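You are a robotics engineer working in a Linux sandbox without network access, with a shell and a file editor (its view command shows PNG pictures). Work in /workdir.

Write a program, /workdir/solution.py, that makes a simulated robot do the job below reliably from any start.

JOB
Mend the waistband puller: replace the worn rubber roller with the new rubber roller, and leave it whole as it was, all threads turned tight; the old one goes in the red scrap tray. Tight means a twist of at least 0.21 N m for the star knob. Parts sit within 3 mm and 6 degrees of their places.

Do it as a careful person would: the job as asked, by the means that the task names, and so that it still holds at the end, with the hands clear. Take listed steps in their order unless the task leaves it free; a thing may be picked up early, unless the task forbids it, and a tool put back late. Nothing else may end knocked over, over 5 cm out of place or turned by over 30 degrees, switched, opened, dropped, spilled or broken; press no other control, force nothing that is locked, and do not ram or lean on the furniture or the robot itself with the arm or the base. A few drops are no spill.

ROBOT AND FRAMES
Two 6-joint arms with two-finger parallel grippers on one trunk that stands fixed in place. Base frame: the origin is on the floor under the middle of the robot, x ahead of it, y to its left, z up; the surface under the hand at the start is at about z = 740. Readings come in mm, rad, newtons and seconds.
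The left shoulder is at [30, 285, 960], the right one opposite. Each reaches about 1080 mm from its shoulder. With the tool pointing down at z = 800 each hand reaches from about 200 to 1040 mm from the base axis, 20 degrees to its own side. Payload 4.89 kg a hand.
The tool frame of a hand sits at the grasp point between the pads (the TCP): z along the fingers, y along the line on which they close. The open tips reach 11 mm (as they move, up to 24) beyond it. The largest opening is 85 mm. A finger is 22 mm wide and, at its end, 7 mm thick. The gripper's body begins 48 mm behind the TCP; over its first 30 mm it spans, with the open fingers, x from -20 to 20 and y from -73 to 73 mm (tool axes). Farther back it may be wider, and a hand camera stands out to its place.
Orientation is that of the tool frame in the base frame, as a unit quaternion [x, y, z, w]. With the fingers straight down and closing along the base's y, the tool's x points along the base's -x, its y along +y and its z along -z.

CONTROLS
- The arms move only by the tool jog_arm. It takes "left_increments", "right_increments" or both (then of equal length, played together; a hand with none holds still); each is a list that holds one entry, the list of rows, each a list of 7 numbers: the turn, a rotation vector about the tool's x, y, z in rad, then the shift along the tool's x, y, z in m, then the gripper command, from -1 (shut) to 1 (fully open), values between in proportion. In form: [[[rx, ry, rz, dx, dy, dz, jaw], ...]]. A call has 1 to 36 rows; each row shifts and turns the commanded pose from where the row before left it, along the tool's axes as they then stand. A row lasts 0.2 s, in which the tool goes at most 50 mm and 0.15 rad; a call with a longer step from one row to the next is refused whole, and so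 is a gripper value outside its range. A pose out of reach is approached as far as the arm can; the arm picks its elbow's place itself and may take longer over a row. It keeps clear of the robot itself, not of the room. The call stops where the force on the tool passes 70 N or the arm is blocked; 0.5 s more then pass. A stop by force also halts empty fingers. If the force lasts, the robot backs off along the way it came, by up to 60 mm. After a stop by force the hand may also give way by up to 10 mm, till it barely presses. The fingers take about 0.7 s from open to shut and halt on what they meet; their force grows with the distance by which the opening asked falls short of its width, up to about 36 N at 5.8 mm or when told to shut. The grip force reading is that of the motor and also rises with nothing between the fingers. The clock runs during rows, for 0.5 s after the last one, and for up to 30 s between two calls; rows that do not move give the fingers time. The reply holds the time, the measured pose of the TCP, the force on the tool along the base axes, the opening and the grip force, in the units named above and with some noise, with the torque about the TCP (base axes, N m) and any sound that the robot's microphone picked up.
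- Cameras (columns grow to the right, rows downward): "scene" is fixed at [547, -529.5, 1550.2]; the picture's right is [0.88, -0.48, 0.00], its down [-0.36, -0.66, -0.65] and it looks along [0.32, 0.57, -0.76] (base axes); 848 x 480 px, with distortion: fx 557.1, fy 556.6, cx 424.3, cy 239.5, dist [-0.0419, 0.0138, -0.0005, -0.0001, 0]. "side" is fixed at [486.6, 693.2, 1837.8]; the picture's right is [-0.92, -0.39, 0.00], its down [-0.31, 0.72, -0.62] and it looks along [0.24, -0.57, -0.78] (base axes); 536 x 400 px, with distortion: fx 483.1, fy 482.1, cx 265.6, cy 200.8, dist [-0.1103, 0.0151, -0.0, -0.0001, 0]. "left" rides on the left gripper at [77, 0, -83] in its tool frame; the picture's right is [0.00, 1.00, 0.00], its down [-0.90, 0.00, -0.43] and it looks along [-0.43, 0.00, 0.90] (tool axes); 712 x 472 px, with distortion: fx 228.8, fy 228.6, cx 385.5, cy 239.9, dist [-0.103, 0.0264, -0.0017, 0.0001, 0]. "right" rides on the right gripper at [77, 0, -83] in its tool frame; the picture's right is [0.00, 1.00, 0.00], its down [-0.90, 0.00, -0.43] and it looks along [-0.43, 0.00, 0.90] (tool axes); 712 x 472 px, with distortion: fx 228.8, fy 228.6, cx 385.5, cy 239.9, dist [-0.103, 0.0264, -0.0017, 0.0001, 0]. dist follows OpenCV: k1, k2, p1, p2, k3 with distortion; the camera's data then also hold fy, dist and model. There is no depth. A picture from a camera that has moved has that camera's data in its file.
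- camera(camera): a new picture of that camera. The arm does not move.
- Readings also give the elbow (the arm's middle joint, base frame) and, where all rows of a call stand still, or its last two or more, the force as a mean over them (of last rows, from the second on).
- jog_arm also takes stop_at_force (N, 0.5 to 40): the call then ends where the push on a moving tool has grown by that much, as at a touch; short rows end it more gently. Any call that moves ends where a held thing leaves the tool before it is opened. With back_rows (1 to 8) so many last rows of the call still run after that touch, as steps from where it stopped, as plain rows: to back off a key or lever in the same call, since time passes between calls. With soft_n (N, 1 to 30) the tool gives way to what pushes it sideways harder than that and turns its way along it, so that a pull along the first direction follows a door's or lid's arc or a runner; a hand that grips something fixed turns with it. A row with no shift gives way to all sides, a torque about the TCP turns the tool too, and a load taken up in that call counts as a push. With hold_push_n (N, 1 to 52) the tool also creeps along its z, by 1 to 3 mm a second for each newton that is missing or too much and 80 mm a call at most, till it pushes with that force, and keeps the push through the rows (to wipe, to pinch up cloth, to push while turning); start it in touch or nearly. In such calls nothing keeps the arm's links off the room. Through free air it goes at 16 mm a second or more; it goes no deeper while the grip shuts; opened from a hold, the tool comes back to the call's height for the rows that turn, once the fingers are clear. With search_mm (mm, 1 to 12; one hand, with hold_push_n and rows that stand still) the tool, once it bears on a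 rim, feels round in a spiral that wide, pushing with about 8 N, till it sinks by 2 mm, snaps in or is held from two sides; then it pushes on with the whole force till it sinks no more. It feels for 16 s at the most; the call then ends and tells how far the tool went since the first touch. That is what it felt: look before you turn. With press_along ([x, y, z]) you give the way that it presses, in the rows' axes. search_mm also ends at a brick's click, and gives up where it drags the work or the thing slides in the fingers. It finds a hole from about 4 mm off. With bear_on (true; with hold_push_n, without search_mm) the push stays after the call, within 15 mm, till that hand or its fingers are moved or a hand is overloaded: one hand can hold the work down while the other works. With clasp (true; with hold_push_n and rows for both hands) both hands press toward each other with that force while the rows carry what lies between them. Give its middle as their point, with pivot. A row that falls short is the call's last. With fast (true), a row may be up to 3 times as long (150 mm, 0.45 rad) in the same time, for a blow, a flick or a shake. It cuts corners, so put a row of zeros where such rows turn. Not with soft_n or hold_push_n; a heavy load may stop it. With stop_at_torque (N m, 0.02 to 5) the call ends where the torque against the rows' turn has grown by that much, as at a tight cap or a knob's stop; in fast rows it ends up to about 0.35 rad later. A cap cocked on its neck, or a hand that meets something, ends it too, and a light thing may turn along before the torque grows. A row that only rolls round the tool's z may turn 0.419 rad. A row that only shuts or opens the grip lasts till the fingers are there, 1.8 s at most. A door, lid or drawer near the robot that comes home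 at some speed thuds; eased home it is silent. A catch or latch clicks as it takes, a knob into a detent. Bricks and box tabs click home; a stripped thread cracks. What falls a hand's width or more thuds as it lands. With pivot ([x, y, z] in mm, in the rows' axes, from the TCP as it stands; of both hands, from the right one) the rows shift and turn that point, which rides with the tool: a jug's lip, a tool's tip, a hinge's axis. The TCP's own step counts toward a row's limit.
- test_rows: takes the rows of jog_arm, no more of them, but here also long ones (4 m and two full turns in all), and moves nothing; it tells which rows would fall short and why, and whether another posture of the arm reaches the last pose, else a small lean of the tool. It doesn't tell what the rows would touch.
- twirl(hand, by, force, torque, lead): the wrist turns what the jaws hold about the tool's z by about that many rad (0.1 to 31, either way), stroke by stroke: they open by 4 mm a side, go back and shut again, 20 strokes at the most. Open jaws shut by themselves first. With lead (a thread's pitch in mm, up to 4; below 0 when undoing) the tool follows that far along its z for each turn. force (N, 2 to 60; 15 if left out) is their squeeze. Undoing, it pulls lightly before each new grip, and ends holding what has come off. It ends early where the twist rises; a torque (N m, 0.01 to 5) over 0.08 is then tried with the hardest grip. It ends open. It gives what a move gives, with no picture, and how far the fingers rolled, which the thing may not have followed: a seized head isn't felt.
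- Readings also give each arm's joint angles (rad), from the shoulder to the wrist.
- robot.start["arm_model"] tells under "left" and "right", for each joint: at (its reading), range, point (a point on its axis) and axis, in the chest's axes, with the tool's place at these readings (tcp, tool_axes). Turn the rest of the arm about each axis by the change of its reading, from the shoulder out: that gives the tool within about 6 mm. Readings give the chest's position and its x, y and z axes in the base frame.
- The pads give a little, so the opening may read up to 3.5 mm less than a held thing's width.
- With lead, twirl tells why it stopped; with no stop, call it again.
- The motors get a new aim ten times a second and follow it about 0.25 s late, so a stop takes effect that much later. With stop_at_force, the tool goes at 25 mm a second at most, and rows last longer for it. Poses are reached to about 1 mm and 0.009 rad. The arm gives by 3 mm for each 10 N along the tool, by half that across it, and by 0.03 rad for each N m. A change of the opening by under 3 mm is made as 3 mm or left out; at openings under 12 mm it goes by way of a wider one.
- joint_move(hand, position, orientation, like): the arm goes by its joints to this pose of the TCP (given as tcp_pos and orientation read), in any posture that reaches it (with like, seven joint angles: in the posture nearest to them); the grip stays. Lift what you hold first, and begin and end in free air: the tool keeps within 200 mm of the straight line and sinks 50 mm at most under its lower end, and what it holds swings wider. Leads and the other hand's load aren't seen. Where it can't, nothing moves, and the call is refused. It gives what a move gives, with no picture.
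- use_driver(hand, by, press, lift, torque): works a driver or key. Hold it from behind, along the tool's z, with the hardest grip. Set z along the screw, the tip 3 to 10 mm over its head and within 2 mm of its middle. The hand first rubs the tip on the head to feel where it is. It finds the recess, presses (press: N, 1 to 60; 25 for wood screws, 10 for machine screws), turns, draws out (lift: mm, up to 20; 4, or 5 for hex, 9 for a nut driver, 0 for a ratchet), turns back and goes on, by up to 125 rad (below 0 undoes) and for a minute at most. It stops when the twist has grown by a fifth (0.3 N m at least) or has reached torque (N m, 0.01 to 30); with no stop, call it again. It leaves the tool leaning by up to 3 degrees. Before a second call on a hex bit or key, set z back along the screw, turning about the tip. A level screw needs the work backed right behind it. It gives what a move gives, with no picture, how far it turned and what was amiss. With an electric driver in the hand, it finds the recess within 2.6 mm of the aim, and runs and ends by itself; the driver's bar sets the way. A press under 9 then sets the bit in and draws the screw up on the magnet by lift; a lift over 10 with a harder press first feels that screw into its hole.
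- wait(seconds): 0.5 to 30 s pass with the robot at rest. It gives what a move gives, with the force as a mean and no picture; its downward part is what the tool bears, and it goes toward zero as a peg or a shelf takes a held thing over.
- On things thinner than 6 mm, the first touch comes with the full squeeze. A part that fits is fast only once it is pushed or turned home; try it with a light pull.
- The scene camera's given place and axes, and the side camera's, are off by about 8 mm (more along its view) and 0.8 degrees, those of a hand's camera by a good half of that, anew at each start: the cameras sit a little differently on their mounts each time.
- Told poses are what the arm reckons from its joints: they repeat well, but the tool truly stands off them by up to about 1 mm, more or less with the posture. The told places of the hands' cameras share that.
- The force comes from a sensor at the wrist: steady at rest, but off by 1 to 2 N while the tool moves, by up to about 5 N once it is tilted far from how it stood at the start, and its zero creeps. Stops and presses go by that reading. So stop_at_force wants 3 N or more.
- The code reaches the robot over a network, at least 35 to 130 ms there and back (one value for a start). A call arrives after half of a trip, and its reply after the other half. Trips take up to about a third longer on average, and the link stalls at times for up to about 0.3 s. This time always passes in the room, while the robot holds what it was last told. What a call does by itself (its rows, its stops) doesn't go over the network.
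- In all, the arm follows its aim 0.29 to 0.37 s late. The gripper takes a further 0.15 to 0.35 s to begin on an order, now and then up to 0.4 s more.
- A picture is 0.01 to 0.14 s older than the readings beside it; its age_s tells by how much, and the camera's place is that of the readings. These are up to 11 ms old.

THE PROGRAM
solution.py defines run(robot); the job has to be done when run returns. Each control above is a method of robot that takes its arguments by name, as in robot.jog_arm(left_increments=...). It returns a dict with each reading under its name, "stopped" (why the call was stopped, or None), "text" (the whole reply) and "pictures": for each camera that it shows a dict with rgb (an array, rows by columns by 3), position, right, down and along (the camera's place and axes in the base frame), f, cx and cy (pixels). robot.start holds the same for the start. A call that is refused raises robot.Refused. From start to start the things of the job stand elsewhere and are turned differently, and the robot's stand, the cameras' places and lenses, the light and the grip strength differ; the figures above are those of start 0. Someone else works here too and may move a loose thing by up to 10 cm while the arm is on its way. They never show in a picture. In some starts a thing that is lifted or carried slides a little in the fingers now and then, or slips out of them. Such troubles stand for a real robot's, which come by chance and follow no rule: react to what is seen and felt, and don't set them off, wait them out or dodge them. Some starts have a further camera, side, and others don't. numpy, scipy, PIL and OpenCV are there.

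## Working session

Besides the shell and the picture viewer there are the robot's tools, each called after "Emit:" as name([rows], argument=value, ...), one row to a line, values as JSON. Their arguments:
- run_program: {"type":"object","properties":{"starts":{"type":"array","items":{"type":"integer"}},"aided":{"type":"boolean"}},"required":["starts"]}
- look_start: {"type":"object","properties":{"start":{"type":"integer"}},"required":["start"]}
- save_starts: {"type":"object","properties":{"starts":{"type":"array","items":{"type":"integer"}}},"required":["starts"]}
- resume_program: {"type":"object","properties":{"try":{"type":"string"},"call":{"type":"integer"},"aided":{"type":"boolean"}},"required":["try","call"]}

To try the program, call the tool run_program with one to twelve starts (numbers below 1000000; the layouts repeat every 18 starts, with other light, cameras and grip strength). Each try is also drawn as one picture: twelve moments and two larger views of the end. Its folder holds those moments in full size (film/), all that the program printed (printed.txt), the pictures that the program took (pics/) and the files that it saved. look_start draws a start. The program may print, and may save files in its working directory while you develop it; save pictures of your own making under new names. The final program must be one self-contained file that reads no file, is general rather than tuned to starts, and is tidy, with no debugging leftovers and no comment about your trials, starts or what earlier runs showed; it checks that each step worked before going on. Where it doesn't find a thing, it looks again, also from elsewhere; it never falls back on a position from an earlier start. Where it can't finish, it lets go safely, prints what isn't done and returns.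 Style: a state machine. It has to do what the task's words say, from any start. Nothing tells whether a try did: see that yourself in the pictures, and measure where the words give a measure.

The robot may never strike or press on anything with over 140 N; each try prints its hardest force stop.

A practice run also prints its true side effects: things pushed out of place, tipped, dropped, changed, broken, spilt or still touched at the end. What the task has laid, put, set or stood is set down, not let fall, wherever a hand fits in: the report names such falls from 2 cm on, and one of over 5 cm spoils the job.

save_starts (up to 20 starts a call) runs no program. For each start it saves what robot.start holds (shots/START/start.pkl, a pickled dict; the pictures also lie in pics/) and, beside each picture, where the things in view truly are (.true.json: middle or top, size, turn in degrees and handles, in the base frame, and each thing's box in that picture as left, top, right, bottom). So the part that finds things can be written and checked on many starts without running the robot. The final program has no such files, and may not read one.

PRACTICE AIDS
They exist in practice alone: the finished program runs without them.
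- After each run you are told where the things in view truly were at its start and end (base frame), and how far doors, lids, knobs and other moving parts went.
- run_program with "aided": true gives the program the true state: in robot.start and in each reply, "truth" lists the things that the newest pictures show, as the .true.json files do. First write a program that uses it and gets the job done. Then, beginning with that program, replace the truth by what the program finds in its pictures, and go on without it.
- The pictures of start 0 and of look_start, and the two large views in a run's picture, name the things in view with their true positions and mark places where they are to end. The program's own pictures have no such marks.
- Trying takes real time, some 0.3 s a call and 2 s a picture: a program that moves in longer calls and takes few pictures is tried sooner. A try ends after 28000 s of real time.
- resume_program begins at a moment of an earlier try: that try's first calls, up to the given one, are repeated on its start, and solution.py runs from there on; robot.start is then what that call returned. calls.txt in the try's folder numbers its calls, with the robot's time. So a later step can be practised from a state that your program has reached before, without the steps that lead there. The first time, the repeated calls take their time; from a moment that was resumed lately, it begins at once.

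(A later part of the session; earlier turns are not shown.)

```bash
cd /workdir && cat src/10_head.py src/20_shapes.py src/30_vision.py
```

```text
"""Mend the waistband puller: swap its worn rubber roller for the new one.

The puller is taken apart from the top (two star knobs, bearing plate, nylon gear, worn roller)
and put together again in the reverse order. Every part goes through the same states:

    choose -> plan -> approach -> take -> [unscrew] -> lift -> carry
           -> set_down or insert -> [screw -> test_tight] -> release -> verify

A state that finds something amiss raises Trouble; the machine then frees the hand, searches for
the part and plans anew. A part that has fallen is picked up as it lies and stood on the table first.
Lengths are in mm, angles in rad, forces in N, all in the base frame.
"""
from dataclasses import dataclass, replace
from functools import cache, cached_property
from itertools import product

import cv2
import numpy as np
from scipy.optimize import least_squares
from scipy.spatial.transform import Rotation

UP = np.array([0.0, 0.0, 1.0])
TABLE_GUESS = 740.0

# The puller: distances from its middle along the plate, and heights over the table.
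SHAFT_AT, STUD_AT = 23.5, 77.0
BASE_TOP, ROLLER_TOP, POST_TOP, PLATE_TOP, KNOB_TOP = 24.0, 60.0, 73.0, 83.0, 102.0
SHAFT_TOP, STUD_TOP = 83.5, 93.0
THREAD_PITCH, THREAD_TURNS = 1.0, 6.0
TIGHTEN_TO = 0.32  # N m, half as much again as counts as tight

TRAVEL_HEIGHT = 142.0  # of the TCP over the table, so that a held part clears the knobs
EMPTY_SPEED, LOADED_SPEED = 160.0, 60.0  # mm/s


class Trouble(Exception):
    """A step did not work out as it should."""


def turn(vector):
    return Rotation.from_rotvec(vector).as_matrix()


def about_z(angle):
    c, s = np.cos(angle), np.sin(angle)
    return np.array([[c, -s, 0.0], [s, c, 0.0], [0.0, 0.0, 1.0]])


def about_y(angle):
    c, s = np.cos(angle), np.sin(angle)
    return np.array([[c, 0.0, s], [0.0, 1.0, 0.0], [-s, 0.0, c]])


def onto(direction, other):
    """The least turn that brings one direction onto the other."""
    axis = np.cross(direction, other)
    sine = np.linalg.norm(axis)
    return turn(axis * np.arctan2(sine, np.dot(direction, other)) / max(sine, 1e-9))


def wrap(angle, period=2 * np.pi):
    return (angle + period / 2) % period - period / 2


def heading(vector):
    return float(np.arctan2(vector[1], vector[0]))


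def apart(a, b):
    """The distance between two points as seen from above."""
    return float(np.hypot(a[0] - b[0], a[1] - b[1]))


@dataclass(frozen=True)
class Place:
    """Where a thing is: its middle and its axes (as columns)."""
    pos: np.ndarray
    axes: np.ndarray

    @staticmethod
    def level(pos, yaw):
        return Place(np.array(pos, float), about_z(yaw))

    @property
    def yaw(self):
        return wrap(heading(self.axes[:, 1]) - np.pi / 2)

    @property
    def lean(self):
        return float(np.arccos(np.clip(self.axes[2, 2], -1, 1)))

    def points(self, local):
        return self.pos + np.asarray(local, float) @ self.axes.T

    def then(self, local):
        """The place that is given relative to this one."""
        return Place(self.points(local.pos), self.axes @ local.axes)

    def shifted(self, shift):
        return Place(self.pos + shift, self.axes)

    def flipped(self):
        return Place(self.pos, self.axes @ about_y(np.pi))

    def spun_like(self, other, period):
        """The same place, turned about its own z by whole periods so as to be most like the other."""
        if not period:
            return self
        spin = heading(other.axes[:, 0] @ self.axes)
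        return Place(self.pos, self.axes @ about_z(spin - wrap(spin, period)))

    def local(self, other):
        """The other place, relative to this one."""
        return Place((other.pos - self.pos) @ self.axes, self.axes.T @ other.axes)


@dataclass(frozen=True)
class Pose:
    """A hand pose with a level closing line. The camera faces yaw; the fingers lean that way by tilt."""
    pos: np.ndarray
    yaw: float = 0.0
    tilt: float = 0.0

    @property
    def place(self):
        return Place(self.pos, about_z(self.yaw) @ about_y(np.pi - self.tilt))

    def shifted(self, shift):
        return replace(self, pos=self.pos + shift)

    def at_height(self, z):
        return self.shifted(UP * (z - self.pos[2]))

    def is_over(self, other):
        """Whether this pose is much like the other, but for its height."""
        return (apart(self.pos, other.pos) < 12 and abs(wrap(self.yaw - other.yaw)) < 0.3
                and abs(self.tilt - other.tilt) < 0.1)

    def toward(self, other, share):
        return Pose(self.pos + share * (other.pos - self.pos), self.yaw + share * (other.yaw - self.yaw),
                    self.tilt + share * (other.tilt - self.tilt))


# ------------------------------------------------------------------------------------------ shapes

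def ring(radius, count=36):
    angles = np.arange(count) * 2 * np.pi / count
    return radius * np.c_[np.cos(angles), np.sin(angles)]


def oblong(length, width, corner):
    arcs = ring(corner, 16)
    return np.vstack([arcs + (sx * (length / 2 - corner), sy * (width / 2 - corner))
                      for sx in (-1, 1) for sy in (-1, 1)])


def prism(outline, low, high):
    return np.vstack([np.c_[outline, np.full(len(outline), z)] for z in (low, high)])


def box(xs, ys, zs):
    return np.array([(x, y, z) for x in xs for y in ys for z in zs], float)


def spokes(count, root, root_width, tip, tip_width, low, high):
    """A star with an even count of points, as bars through its middle."""
    bar = np.array([(sx * r, sy * w / 2) for r, w in ((root, root_width), (tip, tip_width))
                    for sx in (-1, 1) for sy in (-1, 1)])
    return [prism(bar, low, high) @ about_z(k * 2 * np.pi / count).T for k in range(count // 2)]


@dataclass(frozen=True, eq=False)
class Kind:
    """A sort of thing. Its own frame lies in its middle, with z up and x along its length."""
    colour: str
    length: float
    width: float
    height: float
    pieces: list             # convex bodies that make up its outline
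    holes: tuple = ()        # (x, radius) of the discs on its faces that are not of its colour
    period: float = 0.0      # the turn about z after which it looks the same; 0 if it is round
    tips_over: float = 0.0   # how far over its foot the fingertips end when they grip it

    @property
    def can_lie(self):
        """Whether it stays on its side."""
        return self.height > self.width / 2

    @cached_property
    def corners(self):
        return np.vstack(self.pieces)


KNOB = Kind("black", 31, 31, 19, [prism(ring(11.5), -3.5, 9.5), prism(ring(7.5), -9.5, -3.5)]
            + spokes(6, 10, 8.5, 15.4, 3.75, -3.5, 9.5), period=np.pi / 3, tips_over=3)
PLATE = Kind("teal", 182, 32, 10,
             [np.vstack([prism(oblong(182, 32, 8), -5, 5), box(np.linspace(-70, 70, 11), (-16, 16), (-5, 5))])],
             holes=((-STUD_AT, 3.8), (-SHAFT_AT, 5.5), (SHAFT_AT, 5.5), (STUD_AT, 3.8)), period=np.pi, tips_over=1.8)
GEAR = Kind("white", 46, 46, 12, [prism(ring(20.5), -6, 6)] + spokes(22, 20, 3.6, 23, 2, -6, 6),
            holes=((0, 5.3),), period=np.pi / 11, tips_over=2)
WORN = Kind("black", 46, 46, 36, [prism(ring(23), -18, 18)], holes=((0, 12),), tips_over=7)
NEW = replace(WORN, colour="orange")
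TRAY = Kind("red", 150, 120, 30, [prism(oblong(149, 119, 5), -15, 14.5)], period=np.pi)
TRAY_FLOOR = 4.0

# The instruction card leans back; its frame lies at half its height over the middle of its front foot.
CARD_RUN, CARD_DEPTH = 134.0, 193.0
CARD_MARGIN = 60.0  # its pictures begin at about this height
CARD = Kind("white", 420, 420, 265, [np.array([(CARD_RUN * up, side, 265 * (up - 0.5)) for up in np.linspace(0, 1, 12)
                                               for side in np.linspace(-210, 210, 15)])])

# What stays of the puller when it is stripped, in its frame: x points from the steel roller to the rubber one.
FRAME = [("cream", box((-95, 95), (-35, 35), (0, BASE_TOP))),
         ("black", prism(ring(23) - (SHAFT_AT, 0), BASE_TOP, POST_TOP)),
         *[("white", body) for sign in (-1, 1) for body in (
             box((sign * 95, sign * 114), (-12, 12), (0, 8)),
             prism(ring(8) + (sign * STUD_AT, 0), BASE_TOP, POST_TOP),
             prism(ring(3) + (sign * STUD_AT, 0), POST_TOP, STUD_TOP),
             prism(ring(5) + (sign * SHAFT_AT, 0), BASE_TOP, SHAFT_TOP))]]


def tip_reach(opening):
    """How far the fingertips reach beyond the TCP; they swing on 57.5 mm links."""
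    return np.sqrt(57.5 ** 2 - (opening / 2 - 5.5) ** 2) - 33


def finger_pieces(opening):
    """The two fingers and their links as convex bodies in the tool frame."""
    pad, tip = opening / 2, tip_reach(opening)
    one = [box((-11, 11), (pad, pad + 7), (tip - 38, tip)),
           np.vstack([box((-8, 8), (pad, pad + 10), (tip - 6,)), box((-8, 8), (pad, pad + 16), (tip - 18, tip - 38))]),
           np.vstack([box((-19, 19), (pad - 1, pad + 13), (tip - 40,)), box((-19, 19), (5, 21), (-85,))]),
           box((-14, 14), (pad, pad + 30), (tip - 58, tip - 44)),
           np.vstack([box((-14, 14), (pad + 19, pad + 32), (tip - 45,)), box((-14, 14), (25, 73), (-80,))])]
    return one + [piece * (1, -1, 1) for piece in one] + [box((-20, 20), (-25, 25), (-90, -50))]


@cache
def hand_points(opening):
    """Points on the hand's outside, in the tool frame, close enough together to check clearances."""
    pad, tip = opening / 2, tip_reach(opening)
    finger = np.vstack([box(np.linspace(-11, 11, 5), (pad, pad + 7), (tip,)),
                        box((-11, 0, 11), (pad, pad + 10), np.arange(tip - 36, tip, 8)),
                        box((-19, -10, 0, 10, 19), np.linspace(pad, pad + 32, 5), (tip - 42,)),
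                        box((-20, -7, 7, 20), np.arange(3, 74, 10), (-48,)),
                        box((-20, 20), np.arange(3, 74, 10), (-62, -76))])
    wrist = [np.c_[ring(radius, 24), np.full(24, z)] for radius, z in ((40, -88), (42, -140), (60, -200), (60, -290))]
    camera = box(np.arange(45, 106, 6), np.arange(-15, 16, 6), (-77,))
    connector = box((-60, -50, -40), (-16, -8, 0, 8, 16), (-78,))
    return np.vstack([finger, finger * (1, -1, 1), *wrist, camera, connector])


def column(place, length, width, top, corner=0.0, shift=(0, 0)):
    """An obstacle that stands on the table, with a rounded oblong for its footprint."""
    return (*place.points((*shift, 0))[:2], place.yaw, length / 2 - corner, width / 2 - corner, corner, top)


def clearance(points, columns):
    """The least room between the points and the columns; a millimetre above one counts as six beside it."""
    x, y, yaw, half_length, half_width, corner, top = np.array(columns).T
    dx, dy = points[:, :1] - x, points[:, 1:2] - y
    u = np.abs(dx * np.cos(yaw) + dy * np.sin(yaw)) - half_length
    v = np.abs(dy * np.cos(yaw) - dx * np.sin(yaw)) - half_width
    beside = np.hypot(np.maximum(u, 0), np.maximum(v, 0)) + np.minimum(np.maximum(u, v), 0) - corner
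    return float(np.maximum(beside, 6 * (points[:, 2:] - top)).min())


# ------------------------------------------------------------------------------------------ vision

def ramp(values, none, full):
    return np.clip((values - none) / (full - none), 0, 1)


def sample(image, pixels):
    pixels = pixels.astype(np.float32)
    return cv2.remap(image, pixels[..., 0], pixels[..., 1], cv2.INTER_LINEAR, borderMode=cv2.BORDER_REPLICATE)


def shrunk(mask, pixels):
    return cv2.erode(mask.astype(np.uint8), np.ones((3, 3), np.uint8), iterations=pixels) > 0


def grown(mask, pixels):
    return ~shrunk(~mask, pixels)


def white_point(rgb):
    """The colour of the palest things in a picture."""
    smooth = cv2.GaussianBlur(rgb.astype(np.float32), (0, 0), 1)
    palest = smooth.min(axis=2)
    return np.median(smooth[palest >= np.percentile(palest, 99)], axis=0)


def camera_of(picture):
    return Place(np.array(picture["position"], float), np.array([picture[k] for k in ("right", "down", "along")]).T)


def nudged(place, change):
    return place.then(Place(change[:3], turn(change[3:])))


class View:
    """A hand camera's picture, rid of its distortion and colour cast, and where it was taken."""

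    def __init__(self, picture, arm):
        self.arm, self.told = arm, camera_of(picture)
        self.tool = self.told.then(arm.tool_from_camera)
        self.focus = np.array([picture["f"], picture.get("fy", picture["f"])])
        self.middle = np.array([picture["cx"], picture["cy"]])
        lens = np.array([[self.focus[0], 0, self.middle[0]], [0, self.focus[1], self.middle[1]], [0, 0, 1]])
        rgb = cv2.undistort(picture["rgb"], lens, np.array(picture.get("dist", np.zeros(5)), float))
        self.rgb = cv2.GaussianBlur((rgb / arm.white).astype(np.float32), (0, 0), 0.7)
        self.opening = arm.opening

        red, green, blue = np.moveaxis(self.rgb, 2, 0) + 0.02
        bright = self.rgb.max(axis=2)
        warmth, redness, yellowness = 1 - blue / red, 1 - green / red, (green - blue) / np.maximum(red - blue, 0.05)
        teal = ramp(red / green, 0.88, 0.76) * ramp(green, 0.08, 0.14) * ramp(abs(blue / green - 1.03), 0.3, 0.2)
        wood = ramp(warmth, 0.06, 0.12) * ramp(redness, 0.31, 0.25) * ramp(bright, 0.25, 0.4)
        warmth_of_wood = float(np.clip(np.average(warmth, weights=wood + 1e-6), 0.15, 0.45))
        self.colours = {
            "teal": teal,
            "wood": wood,
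            "orange": ramp(redness, 0.23, 0.31) * ramp(yellowness, 0.2, 0.3) * ramp(red, 0.25, 0.4),
            "red": ramp(redness, 0.26, 0.4) * ramp(yellowness, 0.3, 0.2) * ramp(red, 0.12, 0.22),
            "white": ramp(abs(warmth) / warmth_of_wood, 0.42, 0.26) * ramp(bright, 0.45, 0.6),
            "black": (1 - teal) * np.maximum(ramp(bright, 0.52, 0.36) * ramp(red - blue, 0.14, 0.08),
                                             ramp(bright, 0.7, 0.58) * ramp(red - blue, 0.04, 0.01))}

    @property
    def camera(self):
        return nudged(self.told, self.arm.mount)

    def project(self, points, camera=None):
        camera = camera or self.camera
        local = (points - camera.pos) @ camera.axes
        return self.middle + self.focus * local[:, :2] / np.maximum(local[:, 2:], 5.0)

    def on_level(self, pixels, z):
        """Where the rays of these pixels come down to that height."""
        camera = self.camera
        rays = np.c_[(pixels - self.middle) / self.focus, np.ones(len(pixels))] @ camera.axes.T
        return camera.pos + rays * (z - camera.pos[2]) / np.minimum(rays[:, 2:], -0.05)

    def hull(self, body, camera):
        """The corners of a convex body that make its outline, in their order round it."""
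        ahead = np.flatnonzero((body - camera.pos) @ camera.axes[:, 2] > 5)
        if len(ahead) < 3:
            return np.array([0])
        return ahead[cv2.convexHull(self.project(body[ahead], camera).astype(np.float32), returnPoints=False)[:, 0]]

    def mask(self, bodies):
        """The pixels that these convex bodies cover."""
        canvas, camera = np.zeros(self.rgb.shape[:2], np.uint8), self.camera
< truncated lines 355-370 >
...    return [np.c_[ring(radius, 24) + (x, 0), np.full(24, z)] for x, radius in kind.holes]

    def outline(self, kind, place):
        """Points on the visible edges of a thing (in its own frame), and their outward normals in the picture."""
        camera, edges, hulls = self.camera, [], []
        for body in kind.pieces + self.rims(kind, place):
            order = self.hull(place.points(body), camera)
            corners = body[np.r_[order, order[0]]]
            pixels = self.project(place.points(corners), camera)
            steps = np.diff(pixels, axis=0)
            lengths = np.linalg.norm(steps, axis=1) + 1e-9
            normals = steps[:, ::-1] * (1, -1) / lengths[:, None]
            ends = np.r_[0, np.cumsum(np.minimum(lengths, 2 * np.linalg.norm(np.diff(corners, axis=0), axis=1) + 1e-9))]
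            marks = np.linspace(0, ends[-1], int(np.clip(ends[-1] / 1.5, 4, 400)), endpoint=False)
            points = np.column_stack([np.interp(marks, ends, axis) for axis in corners.T])
            edges.append((points, normals[np.searchsorted(ends, marks, "right") - 1]))
            hulls.append((normals, np.sum(normals * pixels[:-1], axis=1)))
        count = len(kind.pieces)
        points, normals = map(np.vstack, zip(*edges[:count]))
        pixels = self.project(place.points(points), camera)
        outside = np.all([(pixels @ sides.T - offsets).max(axis=1) > -0.2 for sides, offsets in hulls[:count]], axis=0)
        return (np.vstack([points[outside]] + [rim for rim, _ in edges[count:]]),
                np.vstack([normals[outside]] + [-inward for _, inward in edges[count:]]))

    def edges(self, kind, place, free, reach):
        """Pairs each point of a thing's outline with the edge of its colour that lies within reach of it."""
        points, normals = self.outline(kind, place)
        pixels = self.project(place.points(points))
        steps = np.arange(-reach - 2, reach + 2.1, 0.5)
        lines = pixels[:, None] + normals[:, None] * steps[:, None]
        rgb, colour = sample(self.rgb, lines), sample(self.colours[kind.colour], lines)
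        seen = sample(free.astype(np.float32), lines) > 0.99
        slope = np.linalg.norm(rgb[:, 2:] - rgb[:, :-2], axis=2)
        before, here, after = slope[:, 2:-4], slope[:, 3:-3], slope[:, 4:-2]
        merit = (np.sqrt(here) * (here >= np.maximum(before, after)) * (here > 0.015) * seen[:, 4:-4]
                 * colour[:, :-8] * (1 - 0.6 * colour[:, 8:]) * np.exp(-0.5 * (steps[4:-4] / reach) ** 2))
        top = np.arange(len(points)), merit.argmax(axis=1)
        peak = 0.25 * (before - after)[top] / np.minimum((before + after - 2 * here)[top], -1e-6)
        good = (merit[top] > 0.04) & seen[:, len(steps) // 2]
        targets = pixels + normals * (steps[4:-4][top[1]] + peak)[:, None]
        return points[good], normals[good], targets[good]

    def match(self, kind, place, free, unseen=0.0):
        """How well a thing at this place explains the picture: 1 if its colour fills its outline and ends there."""
        shape = self.mask([place.points(piece) for piece in kind.pieces])
        holes = grown(self.mask([place.points(rim) for rim in self.rims(kind, place)]), 1)
        inside, around = shrunk(shape, 1) & ~holes & free, grown(shape, 5) & ~grown(shape, 2) & free
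        if min(inside.sum(), around.sum()) < 20 or inside.sum() < 0.15 * shape.sum():
            return unseen
        colour = self.colours[kind.colour]
        return float(colour[inside].mean() - colour[around].mean())

    def shows(self, kind, place, free):
        """What share of a thing's outline lies on free pixels, and what share of that lies on edges."""
        pixels = self.project(place.points(self.outline(kind, place)[0]))
        seen = sample(free.astype(np.float32), pixels[:, None]).sum()
        points, _, targets = self.edges(kind, place, free, 2)
        close = np.linalg.norm(self.project(place.points(points)) - targets, axis=1) < 1.3
        return seen / len(pixels), close.sum() / max(seen, 1)

    def rate(self, kind, place, free):
        """What share of a thing at this place is in sight, and how well it fits both the colours and the edges."""
        seen, sharp = self.shows(kind, place, free)
        return seen, self.match(kind, place, free) * min(0.4 + 0.75 * sharp, 1.0)


def fit(scene, guess, spread, reaches):
    """Adjusts the unknowns until the outlines lie on the edges in the pictures.

    scene(unknowns) lists (view, camera, kind, place, free pixels); spread tells how sure the guess is.
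    Each outline may stand off its edges by a fraction of a pixel all round, as blur makes it do.
    """
    guess, spread = np.array(guess, float), np.array(spread, float)
    unknowns, count = guess, len(guess)
    for reach in reaches:
        pairs = []
        for view, camera, kind, place, free in scene(unknowns):
            pairs.append(view.edges(kind, view.camera.then(camera.local(place)), free, reach))

        def misses(scaled):
            found = [0.6 * scaled]
            for (view, camera, _, place, _), (points, normals, targets), blur in zip(
                    scene(guess + spread * scaled[:count]), pairs, 0.4 * scaled[count:]):
                miss = np.sum((view.project(place.points(points), camera) - targets) * normals, axis=1) + blur
                found.append(0.25 * reach * np.arcsinh(miss / (0.2 * reach)) / (1 + abs(miss) / reach) ** 0.3)
            return np.concatenate(found)

        scaled = least_squares(misses, np.r_[(unknowns - guess) / spread, np.zeros(len(pairs))], max_nfev=8).x
        unknowns = guess + spread * scaled[:count]
    return unknowns


def refine(view, kind, place, free):
    """Fits a thing that rests near this place: it may have shifted and turned, but keeps its height and lean."""
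    def moved(unknowns):
        return Place(place.pos + (*unknowns[:2], 0), about_z(unknowns[2]) @ place.axes)

    camera = view.camera
    wide = int(np.clip(0.2 * kind.width * view.focus[0] / np.linalg.norm(place.pos - camera.pos), 6, 16))
    found = moved(fit(lambda unknowns: [(view, camera, kind, moved(unknowns), free)],
                      np.zeros(3), (30, 30, 0.5), (wide, wide, 5, 3, 2)))
    seen, mark = view.rate(kind, found, free)
    return mark * min(seen / 0.55, 1.0), found


def best(findings):
    return max(findings, key=lambda finding: finding[0], default=(0.0, None))


def blobs(view, colour, free, z):
    """Each patch of a colour, as the points on the level z that its pixels show."""
    patches = grown(shrunk((view.colours[colour] > 0.5) & free, 1), 2)
    count, labels, stats, _ = cv2.connectedComponentsWithStats(patches.astype(np.uint8))
    largest = [k for k in 1 + np.argsort(-stats[1:, cv2.CC_STAT_AREA])[:12] if stats[k, cv2.CC_STAT_AREA] > 50]
    return [view.on_level(np.argwhere(labels == k)[:, ::-1], z) for k in largest]


def phases(kind, place):
    """The place, and turns of it that together try out how a thing's teeth or lobes may stand."""
    thirds = (0, 1, -1) if 0 < kind.period < np.pi else (0,)
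    return [Place(place.pos, place.axes @ about_z(kind.period * k / 3)) for k in thirds]


def find(view, kind, support, free):
    """Looks for a thing that stands upright on the level support. Returns how well it matches, and its place."""
    guesses, level = [], support + kind.height / 2
    for points in blobs(view, kind.colour, free, level):
        middle, (across, along), angle = cv2.minAreaRect(points[:, :2].astype(np.float32))
        if 0.5 * kind.length < max(across, along) < 2 * kind.length + 3 * kind.height and in_range(middle):
            pos = view.on_level(view.project(points).mean(axis=0, keepdims=True), level)[0]
            guesses += [Place.level(pos, np.radians(angle + more)) for more in (0, 45, 90, 135)[:4 if kind.period else 1]]
    guesses.sort(key=lambda place: -view.match(kind, place, free))
    return best(refine(view, kind, place, free) for place in guesses[:5])


def sightings(views, frees, kind, table):
    """Points in space at which the views agree on a patch of a thing's colour and size, the likeliest first."""
    rays, shades = [], []
    for view, free in zip(views, frees):
        shade = np.zeros(free.shape, np.float32)
        for points in blobs(view, kind.colour, free, table):
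            if 0.4 * kind.width < np.ptp(points[:, :2], axis=0).max() < 2 * kind.length + 3 * kind.height:
                hull = cv2.convexHull(view.project(points).round().astype(np.int32))
                cv2.fillConvexPoly(shade, hull, 1)
                middle = np.array([cv2.minAreaRect(hull)[0]])
                rays.append(np.vstack([view.on_level(middle, table + z) for z in range(5, 110, 3)]))
        shades.append(cv2.GaussianBlur(shade, (0, 0), 8))
    found = []
    for ray in rays:
        votes = sum(sample(shade, view.project(ray)[:, None])[:, 0] for view, shade in zip(views, shades))
        found.append((votes.max(), ray[votes.argmax()]))
    points = []
    for _, point in sorted(found, key=lambda sighting: -sighting[0]):
        if in_range(point) and all(np.linalg.norm(point - other) > 0.4 * kind.width for other in points):
            points.append(point)
    return points


def attitudes(kind):
    """Axes that are spread over all the ways in which a fallen thing may lie."""
    steps = np.arange(12) * np.pi / 6
    if kind is PLATE:
        return [about_z(yaw) @ about_y(pitch) @ turn((roll, 0, 0))
                for yaw in steps / 2 for pitch in (0, -0.3, 0.3) for roll in 1.5 * steps[:4]]
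    return [about_z(yaw) @ about_y(lean) for lean in steps[:7 if kind is KNOB else 4]
            for yaw in steps[:12 if np.sin(lean) > 0.1 else 1]]


# How far a thing may be from a first guess: along x, y and z, and turned about them.
AT_REST = (15, 15, 0.1, 0.001, 0.001, 0.4)
ON_PIN = (1.5, 1.5, 8, 0.01, 0.01, 0.4)
ANYHOW = (15, 15, 15, 0.3, 0.3, 0.4)


def fit_place(views, frees, kind, start, spread):
    """Fits a thing to several views at once. Returns how well they agree with it, and its place."""
    def moved(unknowns):
        return Place(start.pos + unknowns[:3], turn(unknowns[3:]) @ start.axes)

    def scene(unknowns):
        place = moved(unknowns)
        return [(view, view.camera, kind, place, free) for view, free in zip(views, frees)]

    found = moved(fit(scene, np.zeros(6), spread, (12, 12, 8, 5, 3, 2)))
    seen, marks = np.array([view.rate(kind, found, free) for view, free in zip(views, frees)]).T
    return seen @ marks / max(seen.sum(), 1.4), found


def find_card(view, table, free):
    """Looks for the card from the front: its foot is the near edge of a large white patch."""
    guesses = []
    for points in blobs(view, "white", free, table)[:3]:
        for yaw in np.linspace(-0.7, 0.7, 15):
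            depth, side, _ = (points @ about_z(yaw)).T
            foot = np.percentile(depth, 1)
            left, right = np.percentile(side[depth < foot + 60], (98, 2))
            for middle in (left - CARD.width / 2, (left + right) / 2, right + CARD.width / 2):
                place = Place.level(about_z(yaw) @ (foot, middle, table + CARD.height / 2), yaw)
                guesses.append((view.match(CARD, place, free) if in_range(place.pos) else 0.0, place))
    guesses.sort(key=lambda guess: -guess[0])
    return best(refine(view, CARD, place, free) for _, place in guesses[:5])


def in_range(point):
    return 300 < point[0] < 1300 and abs(point[1]) < 900


def calibrate(views, puller):
    """Works out how a hand's camera sits, and the puller's place, from views of it from several sides.

    Returns the puller's place, or None if the views do not agree.
    """
    def layout(unknowns):
        frame = Place.level(puller.pos + (*unknowns[:2], 0), puller.yaw + unknowns[2])
        knobs = [(KNOB, frame.then(Place.level((x, 0, KNOB_TOP - KNOB.height / 2), yaw)))
                 for x, yaw in zip((-STUD_AT, STUD_AT), unknowns[3:5])]
        return frame, [(PLATE, frame.then(Place.level((0, 0, PLATE_TOP - PLATE.height / 2), 0))), *knobs]

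    def misses(unknowns):
        points = layout(unknowns)[1][0][1].points(ends)
        return np.r_[unknowns / spread, np.ravel([view.project(points, nudged(view.told, unknowns[5:])) - pixels
                                                  for view, pixels in plates])]

    def scene(unknowns):
        return [(view, nudged(view.told, unknowns[5:]), kind, place, free[kind])
                for view, free in zip(views, frees) for kind, place in layout(unknowns)[1]]

    arm, plates = views[0].arm, []
    ends, spread = box((-STUD_AT, STUD_AT), (0,), (0,)), np.array([15, 15, 0.1, 0.5, 0.5, 5, 5, 5, 0.01, 0.01, 0.01])
    for view in views:
        match, plate = find(view, PLATE, puller.pos[2] + POST_TOP, view.free())
        if match > 0.2 and apart(plate.pos, puller.pos) < 45:
            plate = Place.level(plate.pos, puller.yaw + wrap(plate.yaw - puller.yaw, np.pi))
            plates.append((view, view.project(plate.points(ends))))
    if len(plates) < 4:
        return None
    found = least_squares(misses, np.zeros(11), x_scale=spread, loss="soft_l1", f_scale=2).x
    for reaches in ((8, 6, 5), (4, 3), (2, 2)):
        arm.mount = found[5:]
        knobs = [place.points(piece) for _, place in layout(found)[1][1:] for piece in KNOB.pieces]
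        frees = [{PLATE: view.free(knobs), KNOB: view.free()} for view in views]
        found = fit(scene, found, spread, reaches)
    arm.mount = found[5:]
    frame, (plate, *_) = layout(found)
    agreeing = sum(view.match(*plate, free[PLATE]) > 0.85 for view, free in zip(views, frees))
    return frame if agreeing >= max(4, len(views) - 1) else None


# How far a held part may be from where it is expected: forward, sideways and down, its swing and its spin.
SETTLED = (3, 0.5, 0.3, 0.003, 0.3)
SUNK = (0.3, 0.2, 5, 0.003, 0.3)
ASKEW = (5, 0.5, 4, 0.1, 0.3)


def fit_hold(view, kind, hold, spread, sinks=(0,)):
    """Fits a held part, starting from the likeliest of the depths by which it may have sunk between the pads.

    Returns the share of its outline that lies on edges, and its place in the tool frame.
    """
    def moved(start, unknowns):
        return Place(start.pos + unknowns[:3] @ ways, about_y(unknowns[3]) @ start.axes @ about_z(unknowns[4]))

    def fitted(start):
        found = moved(start, fit(lambda unknowns: [(view, camera, kind, view.tool.then(moved(start, unknowns)), free)],
                                 np.zeros(5), spread, (12, 8, 5, 3, 2)))
        return view.shows(kind, view.tool.then(found), free)[1], found.spun_like(hold, kind.period)

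    camera, free, down = view.camera, view.free(margin=3), -view.tool.axes[2]
    ways = np.array([np.cross((0, 1, 0), down), (0, 1, 0), down])
    starts = [start.shifted(down * sink) for sink in sinks for start in phases(kind, hold)]
    starts.sort(key=lambda start: -view.match(kind, view.tool.then(start), free))
    return best(map(fitted, starts[:3]))
```

```bash
cd /workdir && sed -n 82,105p src/30_vision.py; cat src/40_arm.py
```

```text
            return np.array([0])
        return ahead[cv2.convexHull(self.project(body[ahead], camera).astype(np.float32), returnPoints=False)[:, 0]]

    def mask(self, bodies):
        """The pixels that these convex bodies cover."""
        canvas, camera = np.zeros(self.rgb.shape[:2], np.uint8), self.camera
        for body in bodies:
            corners = self.project(body[self.hull(body, camera)], camera)
            cv2.fillConvexPoly(canvas, np.round(8 * corners).astype(np.int32), 1, shift=3)
        return canvas > 0

    def free(self, bodies=(), margin=2):
        """The pixels that neither the fingers nor these bodies cover."""
        fingers = [self.tool.points(piece) for piece in finger_pieces(self.opening)]
        free = ~grown(self.mask([*fingers, *bodies]), margin)
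        free[:2] = free[-2:] = free[:, :2] = free[:, -2:] = False
        return free

    def rims(self, kind, place):
        """The rims of a thing's holes on the face that is turned to the camera, in its own frame."""
        z = np.copysign(kind.height / 2, place.local(self.camera).pos[2])
        return [np.c_[ring(radius, 24) + (x, 0), np.full(24, z)] for x, radius in kind.holes]

    def outline(self, kind, place):
# -------------------------------------------------------------------------------------------- arms

@dataclass(frozen=True)
class Posture:
    swing: float         # the arm's heading
    spare: float         # the length that it has to spare
    roll: float          # the wrist's last joint
    knuckle: np.ndarray  # where the forearm ends


class Arm:
    """One arm. It keeps track of the commanded pose, so that moves can be given in the base frame."""
    ROW_TIME = 0.2
    GIVE = np.array([0.15, 0.15, 0.3])  # mm for each N, along the tool's axes

    def __init__(self, robot, side):
        self.robot, self.side, self.sign = robot, side, 1 if side == "left" else -1
        self.reply = robot.start
        model = robot.start["arm_model"][side]
        points, across = np.array(model["point"]), np.array(model["axis"][1])
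        self.shoulder = points[0] + robot.start["chest position"]
        self.span = sum(np.linalg.norm(np.cross(points[b] - points[a], across)) for a, b in ((1, 3), (3, 4)))
        self.offset = (points[6] - points[0]) @ across
        self.wrist = abs((points[6] - points[5]) @ model["axis"][5])
        self.tool = (model["tcp"] - points[5]) @ model["tool_axes"][2]
        self.roll_limit = model["range"][6][1]
        self.home = Pose(np.array([500.0, 400.0 * self.sign, 1030.0]))
        self.aim, self.force_zero = self.place, self.read("force")
        self.jaw = self.jaw_now()
        self.tool_from_camera = camera_of(robot.start["pictures"][side]).local(self.place)
        self.mount = np.zeros(6)  # how its camera truly sits: a shift and a turn in the camera's axes
        self.white = None         # what white looks like to its camera

    def read(self, name):
        return np.array(self.reply[f"{self.side}_{name}"], float)

    @property
    def place(self):
        return Place(self.read("tcp_pos"), Rotation.from_quat(self.read("orientation")).as_matrix())

    @property
    def height(self):
        return self.read("tcp_pos")[2]

    @property
    def opening(self):
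        return float(self.read("opening"))

    def jaw_now(self):
        """The gripper command that keeps the fingers as they are."""
        return -1.0 if self.read("grip_force") > 5 else min(self.opening / 42.5 - 1, 1.0)

    @property
    def pose(self):
        """The commanded pose."""
        axes, yaw = self.aim.axes, self.aim.yaw
        return self.unwound(Pose(self.aim.pos, yaw, np.arctan2(axes[:, 2] @ about_z(yaw)[:, 0], -axes[2, 2])))

    def posture(self, pose):
        """How the arm stands with its hand at this pose."""
        back, _, fingers = pose.place.axes.T
        wrist = pose.pos - self.tool * fingers - self.shoulder
        swing = heading(wrist) - np.arcsin(self.offset / max(np.hypot(*wrist[:2]), abs(self.offset)))
        across = about_z(swing)[:, 1]
        link = np.cross(fingers, across)
        link /= np.linalg.norm(link)
        knuckle = wrist - self.wrist * link
        return Posture(swing, self.span - np.linalg.norm(np.cross(knuckle, across)),
                       np.arctan2(np.cross(link, back) @ fingers, -link @ back), self.shoulder + knuckle)

    def unwound(self, pose):
        """The same pose, with the yaw counted as the wrist gets there."""
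        swing = self.posture(pose).swing
        return replace(pose, yaw=swing + wrap(pose.yaw - swing))

    def spare(self, pose):
        """By how much the pose is within reach; below 0 if it is not."""
        posture, on_its_side = self.posture(pose), self.sign * pose.pos[1] > -230
        return posture.spare if on_its_side and abs(posture.roll) < self.roll_limit - 0.12 else -1.0

    def look(self):
        picture = self.robot.camera(camera=self.side)["pictures"][self.side]
        if self.white is None:
            self.white = white_point(picture["rgb"])
        return View(picture, self)

    def play(self, places, still=2, **options):
        """Steps through the places, a row each. Returns why the robot stopped, if it did."""
        rows = []
        for place in places:
            step = self.aim.local(place)
            rows.append([*Rotation.from_matrix(step.axes).as_rotvec(), *(step.pos / 1000), self.jaw])
            self.aim = place
        rows += [[0, 0, 0, 0, 0, 0, self.jaw]] * still
        for first in range(0, len(rows), 36):
            chunk = np.array(rows[first:first + 36], float).tolist()
            self.reply = self.robot.jog_arm(**{f"{self.side}_increments": [chunk]}, **options)
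            if self.reply["stopped"]:
                self.take_aim()
                break
        return self.reply["stopped"]

    def take_aim(self):
        """Works out the commanded pose after a call in which the robot has changed it."""
        place, push = self.place, self.read("force") - self.force_zero
        give = self.GIVE * (push @ place.axes) if np.linalg.norm(push) > 3 else np.zeros(3)
        self.aim = Place(place.points(-give), place.axes)

    def go(self, pose, speed=EMPTY_SPEED):
        """Moves straight through free air, easing in and out, and checks that the hand got there."""
        start, pose = self.pose, self.unwound(pose)
        angle = np.hypot(pose.yaw - start.yaw, pose.tilt - start.tilt)
        count = int(max(np.linalg.norm(pose.pos - start.pos) / (speed * self.ROW_TIME), angle / 0.13) * np.pi / 2) + 1
        shares = (1 - np.cos(np.pi * np.arange(1, count + 1) / count)) / 2
        path = [start.toward(pose, share).place for share in shares]
        for attempt in range(5):
            stopped = self.play(path)
            if stopped:
                raise Trouble(f"the {self.side} arm stopped on its way ({stopped})")
            miss = self.aim.local(self.place)
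            twist = Rotation.from_matrix(miss.axes).as_rotvec()
            if np.linalg.norm(miss.pos) < 1.3 and np.linalg.norm(twist) < 0.007:
                self.aim = self.aim.then(Place(0.3 * miss.pos, turn(0.3 * twist)))
                self.force_zero = self.read("force")
                return
            if attempt and (np.linalg.norm(miss.pos) > 20 or np.linalg.norm(twist) > 0.1):
                break
            if attempt:
                self.aim = self.place
            path = [pose.place]
        self.aim = self.place
        if np.linalg.norm(self.aim.pos - pose.pos) > 3:
            raise Trouble(f"the {self.side} arm falls short of its aim")

    def feel(self, height, force=5.0, speed=20.0):
        """Moves straight up or down until it is at that height or meets a force. Tells whether it met one."""
        start = self.aim
        rise = height - start.pos[2]
        count = int(abs(rise) / (speed * self.ROW_TIME)) + 1
        path = [Place(start.pos + UP * rise * (k + 1) / count, start.axes) for k in range(count)]
        stopped = self.play(path, stop_at_force=force)
        if stopped and "as was asked" not in stopped:
            raise Trouble(f"the {self.side} arm stopped on its way ({stopped})")
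        if stopped:
            self.aim = Place(np.r_[start.pos[:2], self.aim.pos[2]], start.axes)
        return bool(stopped)

    def set_opening(self, opening):
        """Opens the fingers that far; 0 shuts them with their whole force."""
        jaw = min(opening / 42.5 - 1, 1.0)
        if abs(jaw - self.jaw) > 0.01:
            self.jaw = jaw
            self.play([], still=3)

    def find_hole(self, push, width):
        """Presses a held part down on the top of its pin and feels round until it slides on."""
        self.play([], still=3, hold_push_n=push, search_mm=width, press_along=(-self.aim.axes[2]).tolist())
        self.take_aim()

    def drag(self, way, push):
        """Moves sideways while it keeps pressing on what it touches."""
        start = self.aim
        self.play([start.shifted(way * share) for share in np.linspace(0, 1, 16)], hold_push_n=push)
        self.take_aim()

    def twirl(self, **options):
        """Turns what is between the fingers. Returns by how much, and why it stopped."""
        self.reply = self.robot.twirl(hand=self.side, **options)
        self.aim = self.place
        self.jaw = self.jaw_now()
        return abs(float(self.reply.get("fingers rolled", 0))), self.reply["stopped"] or ""
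```

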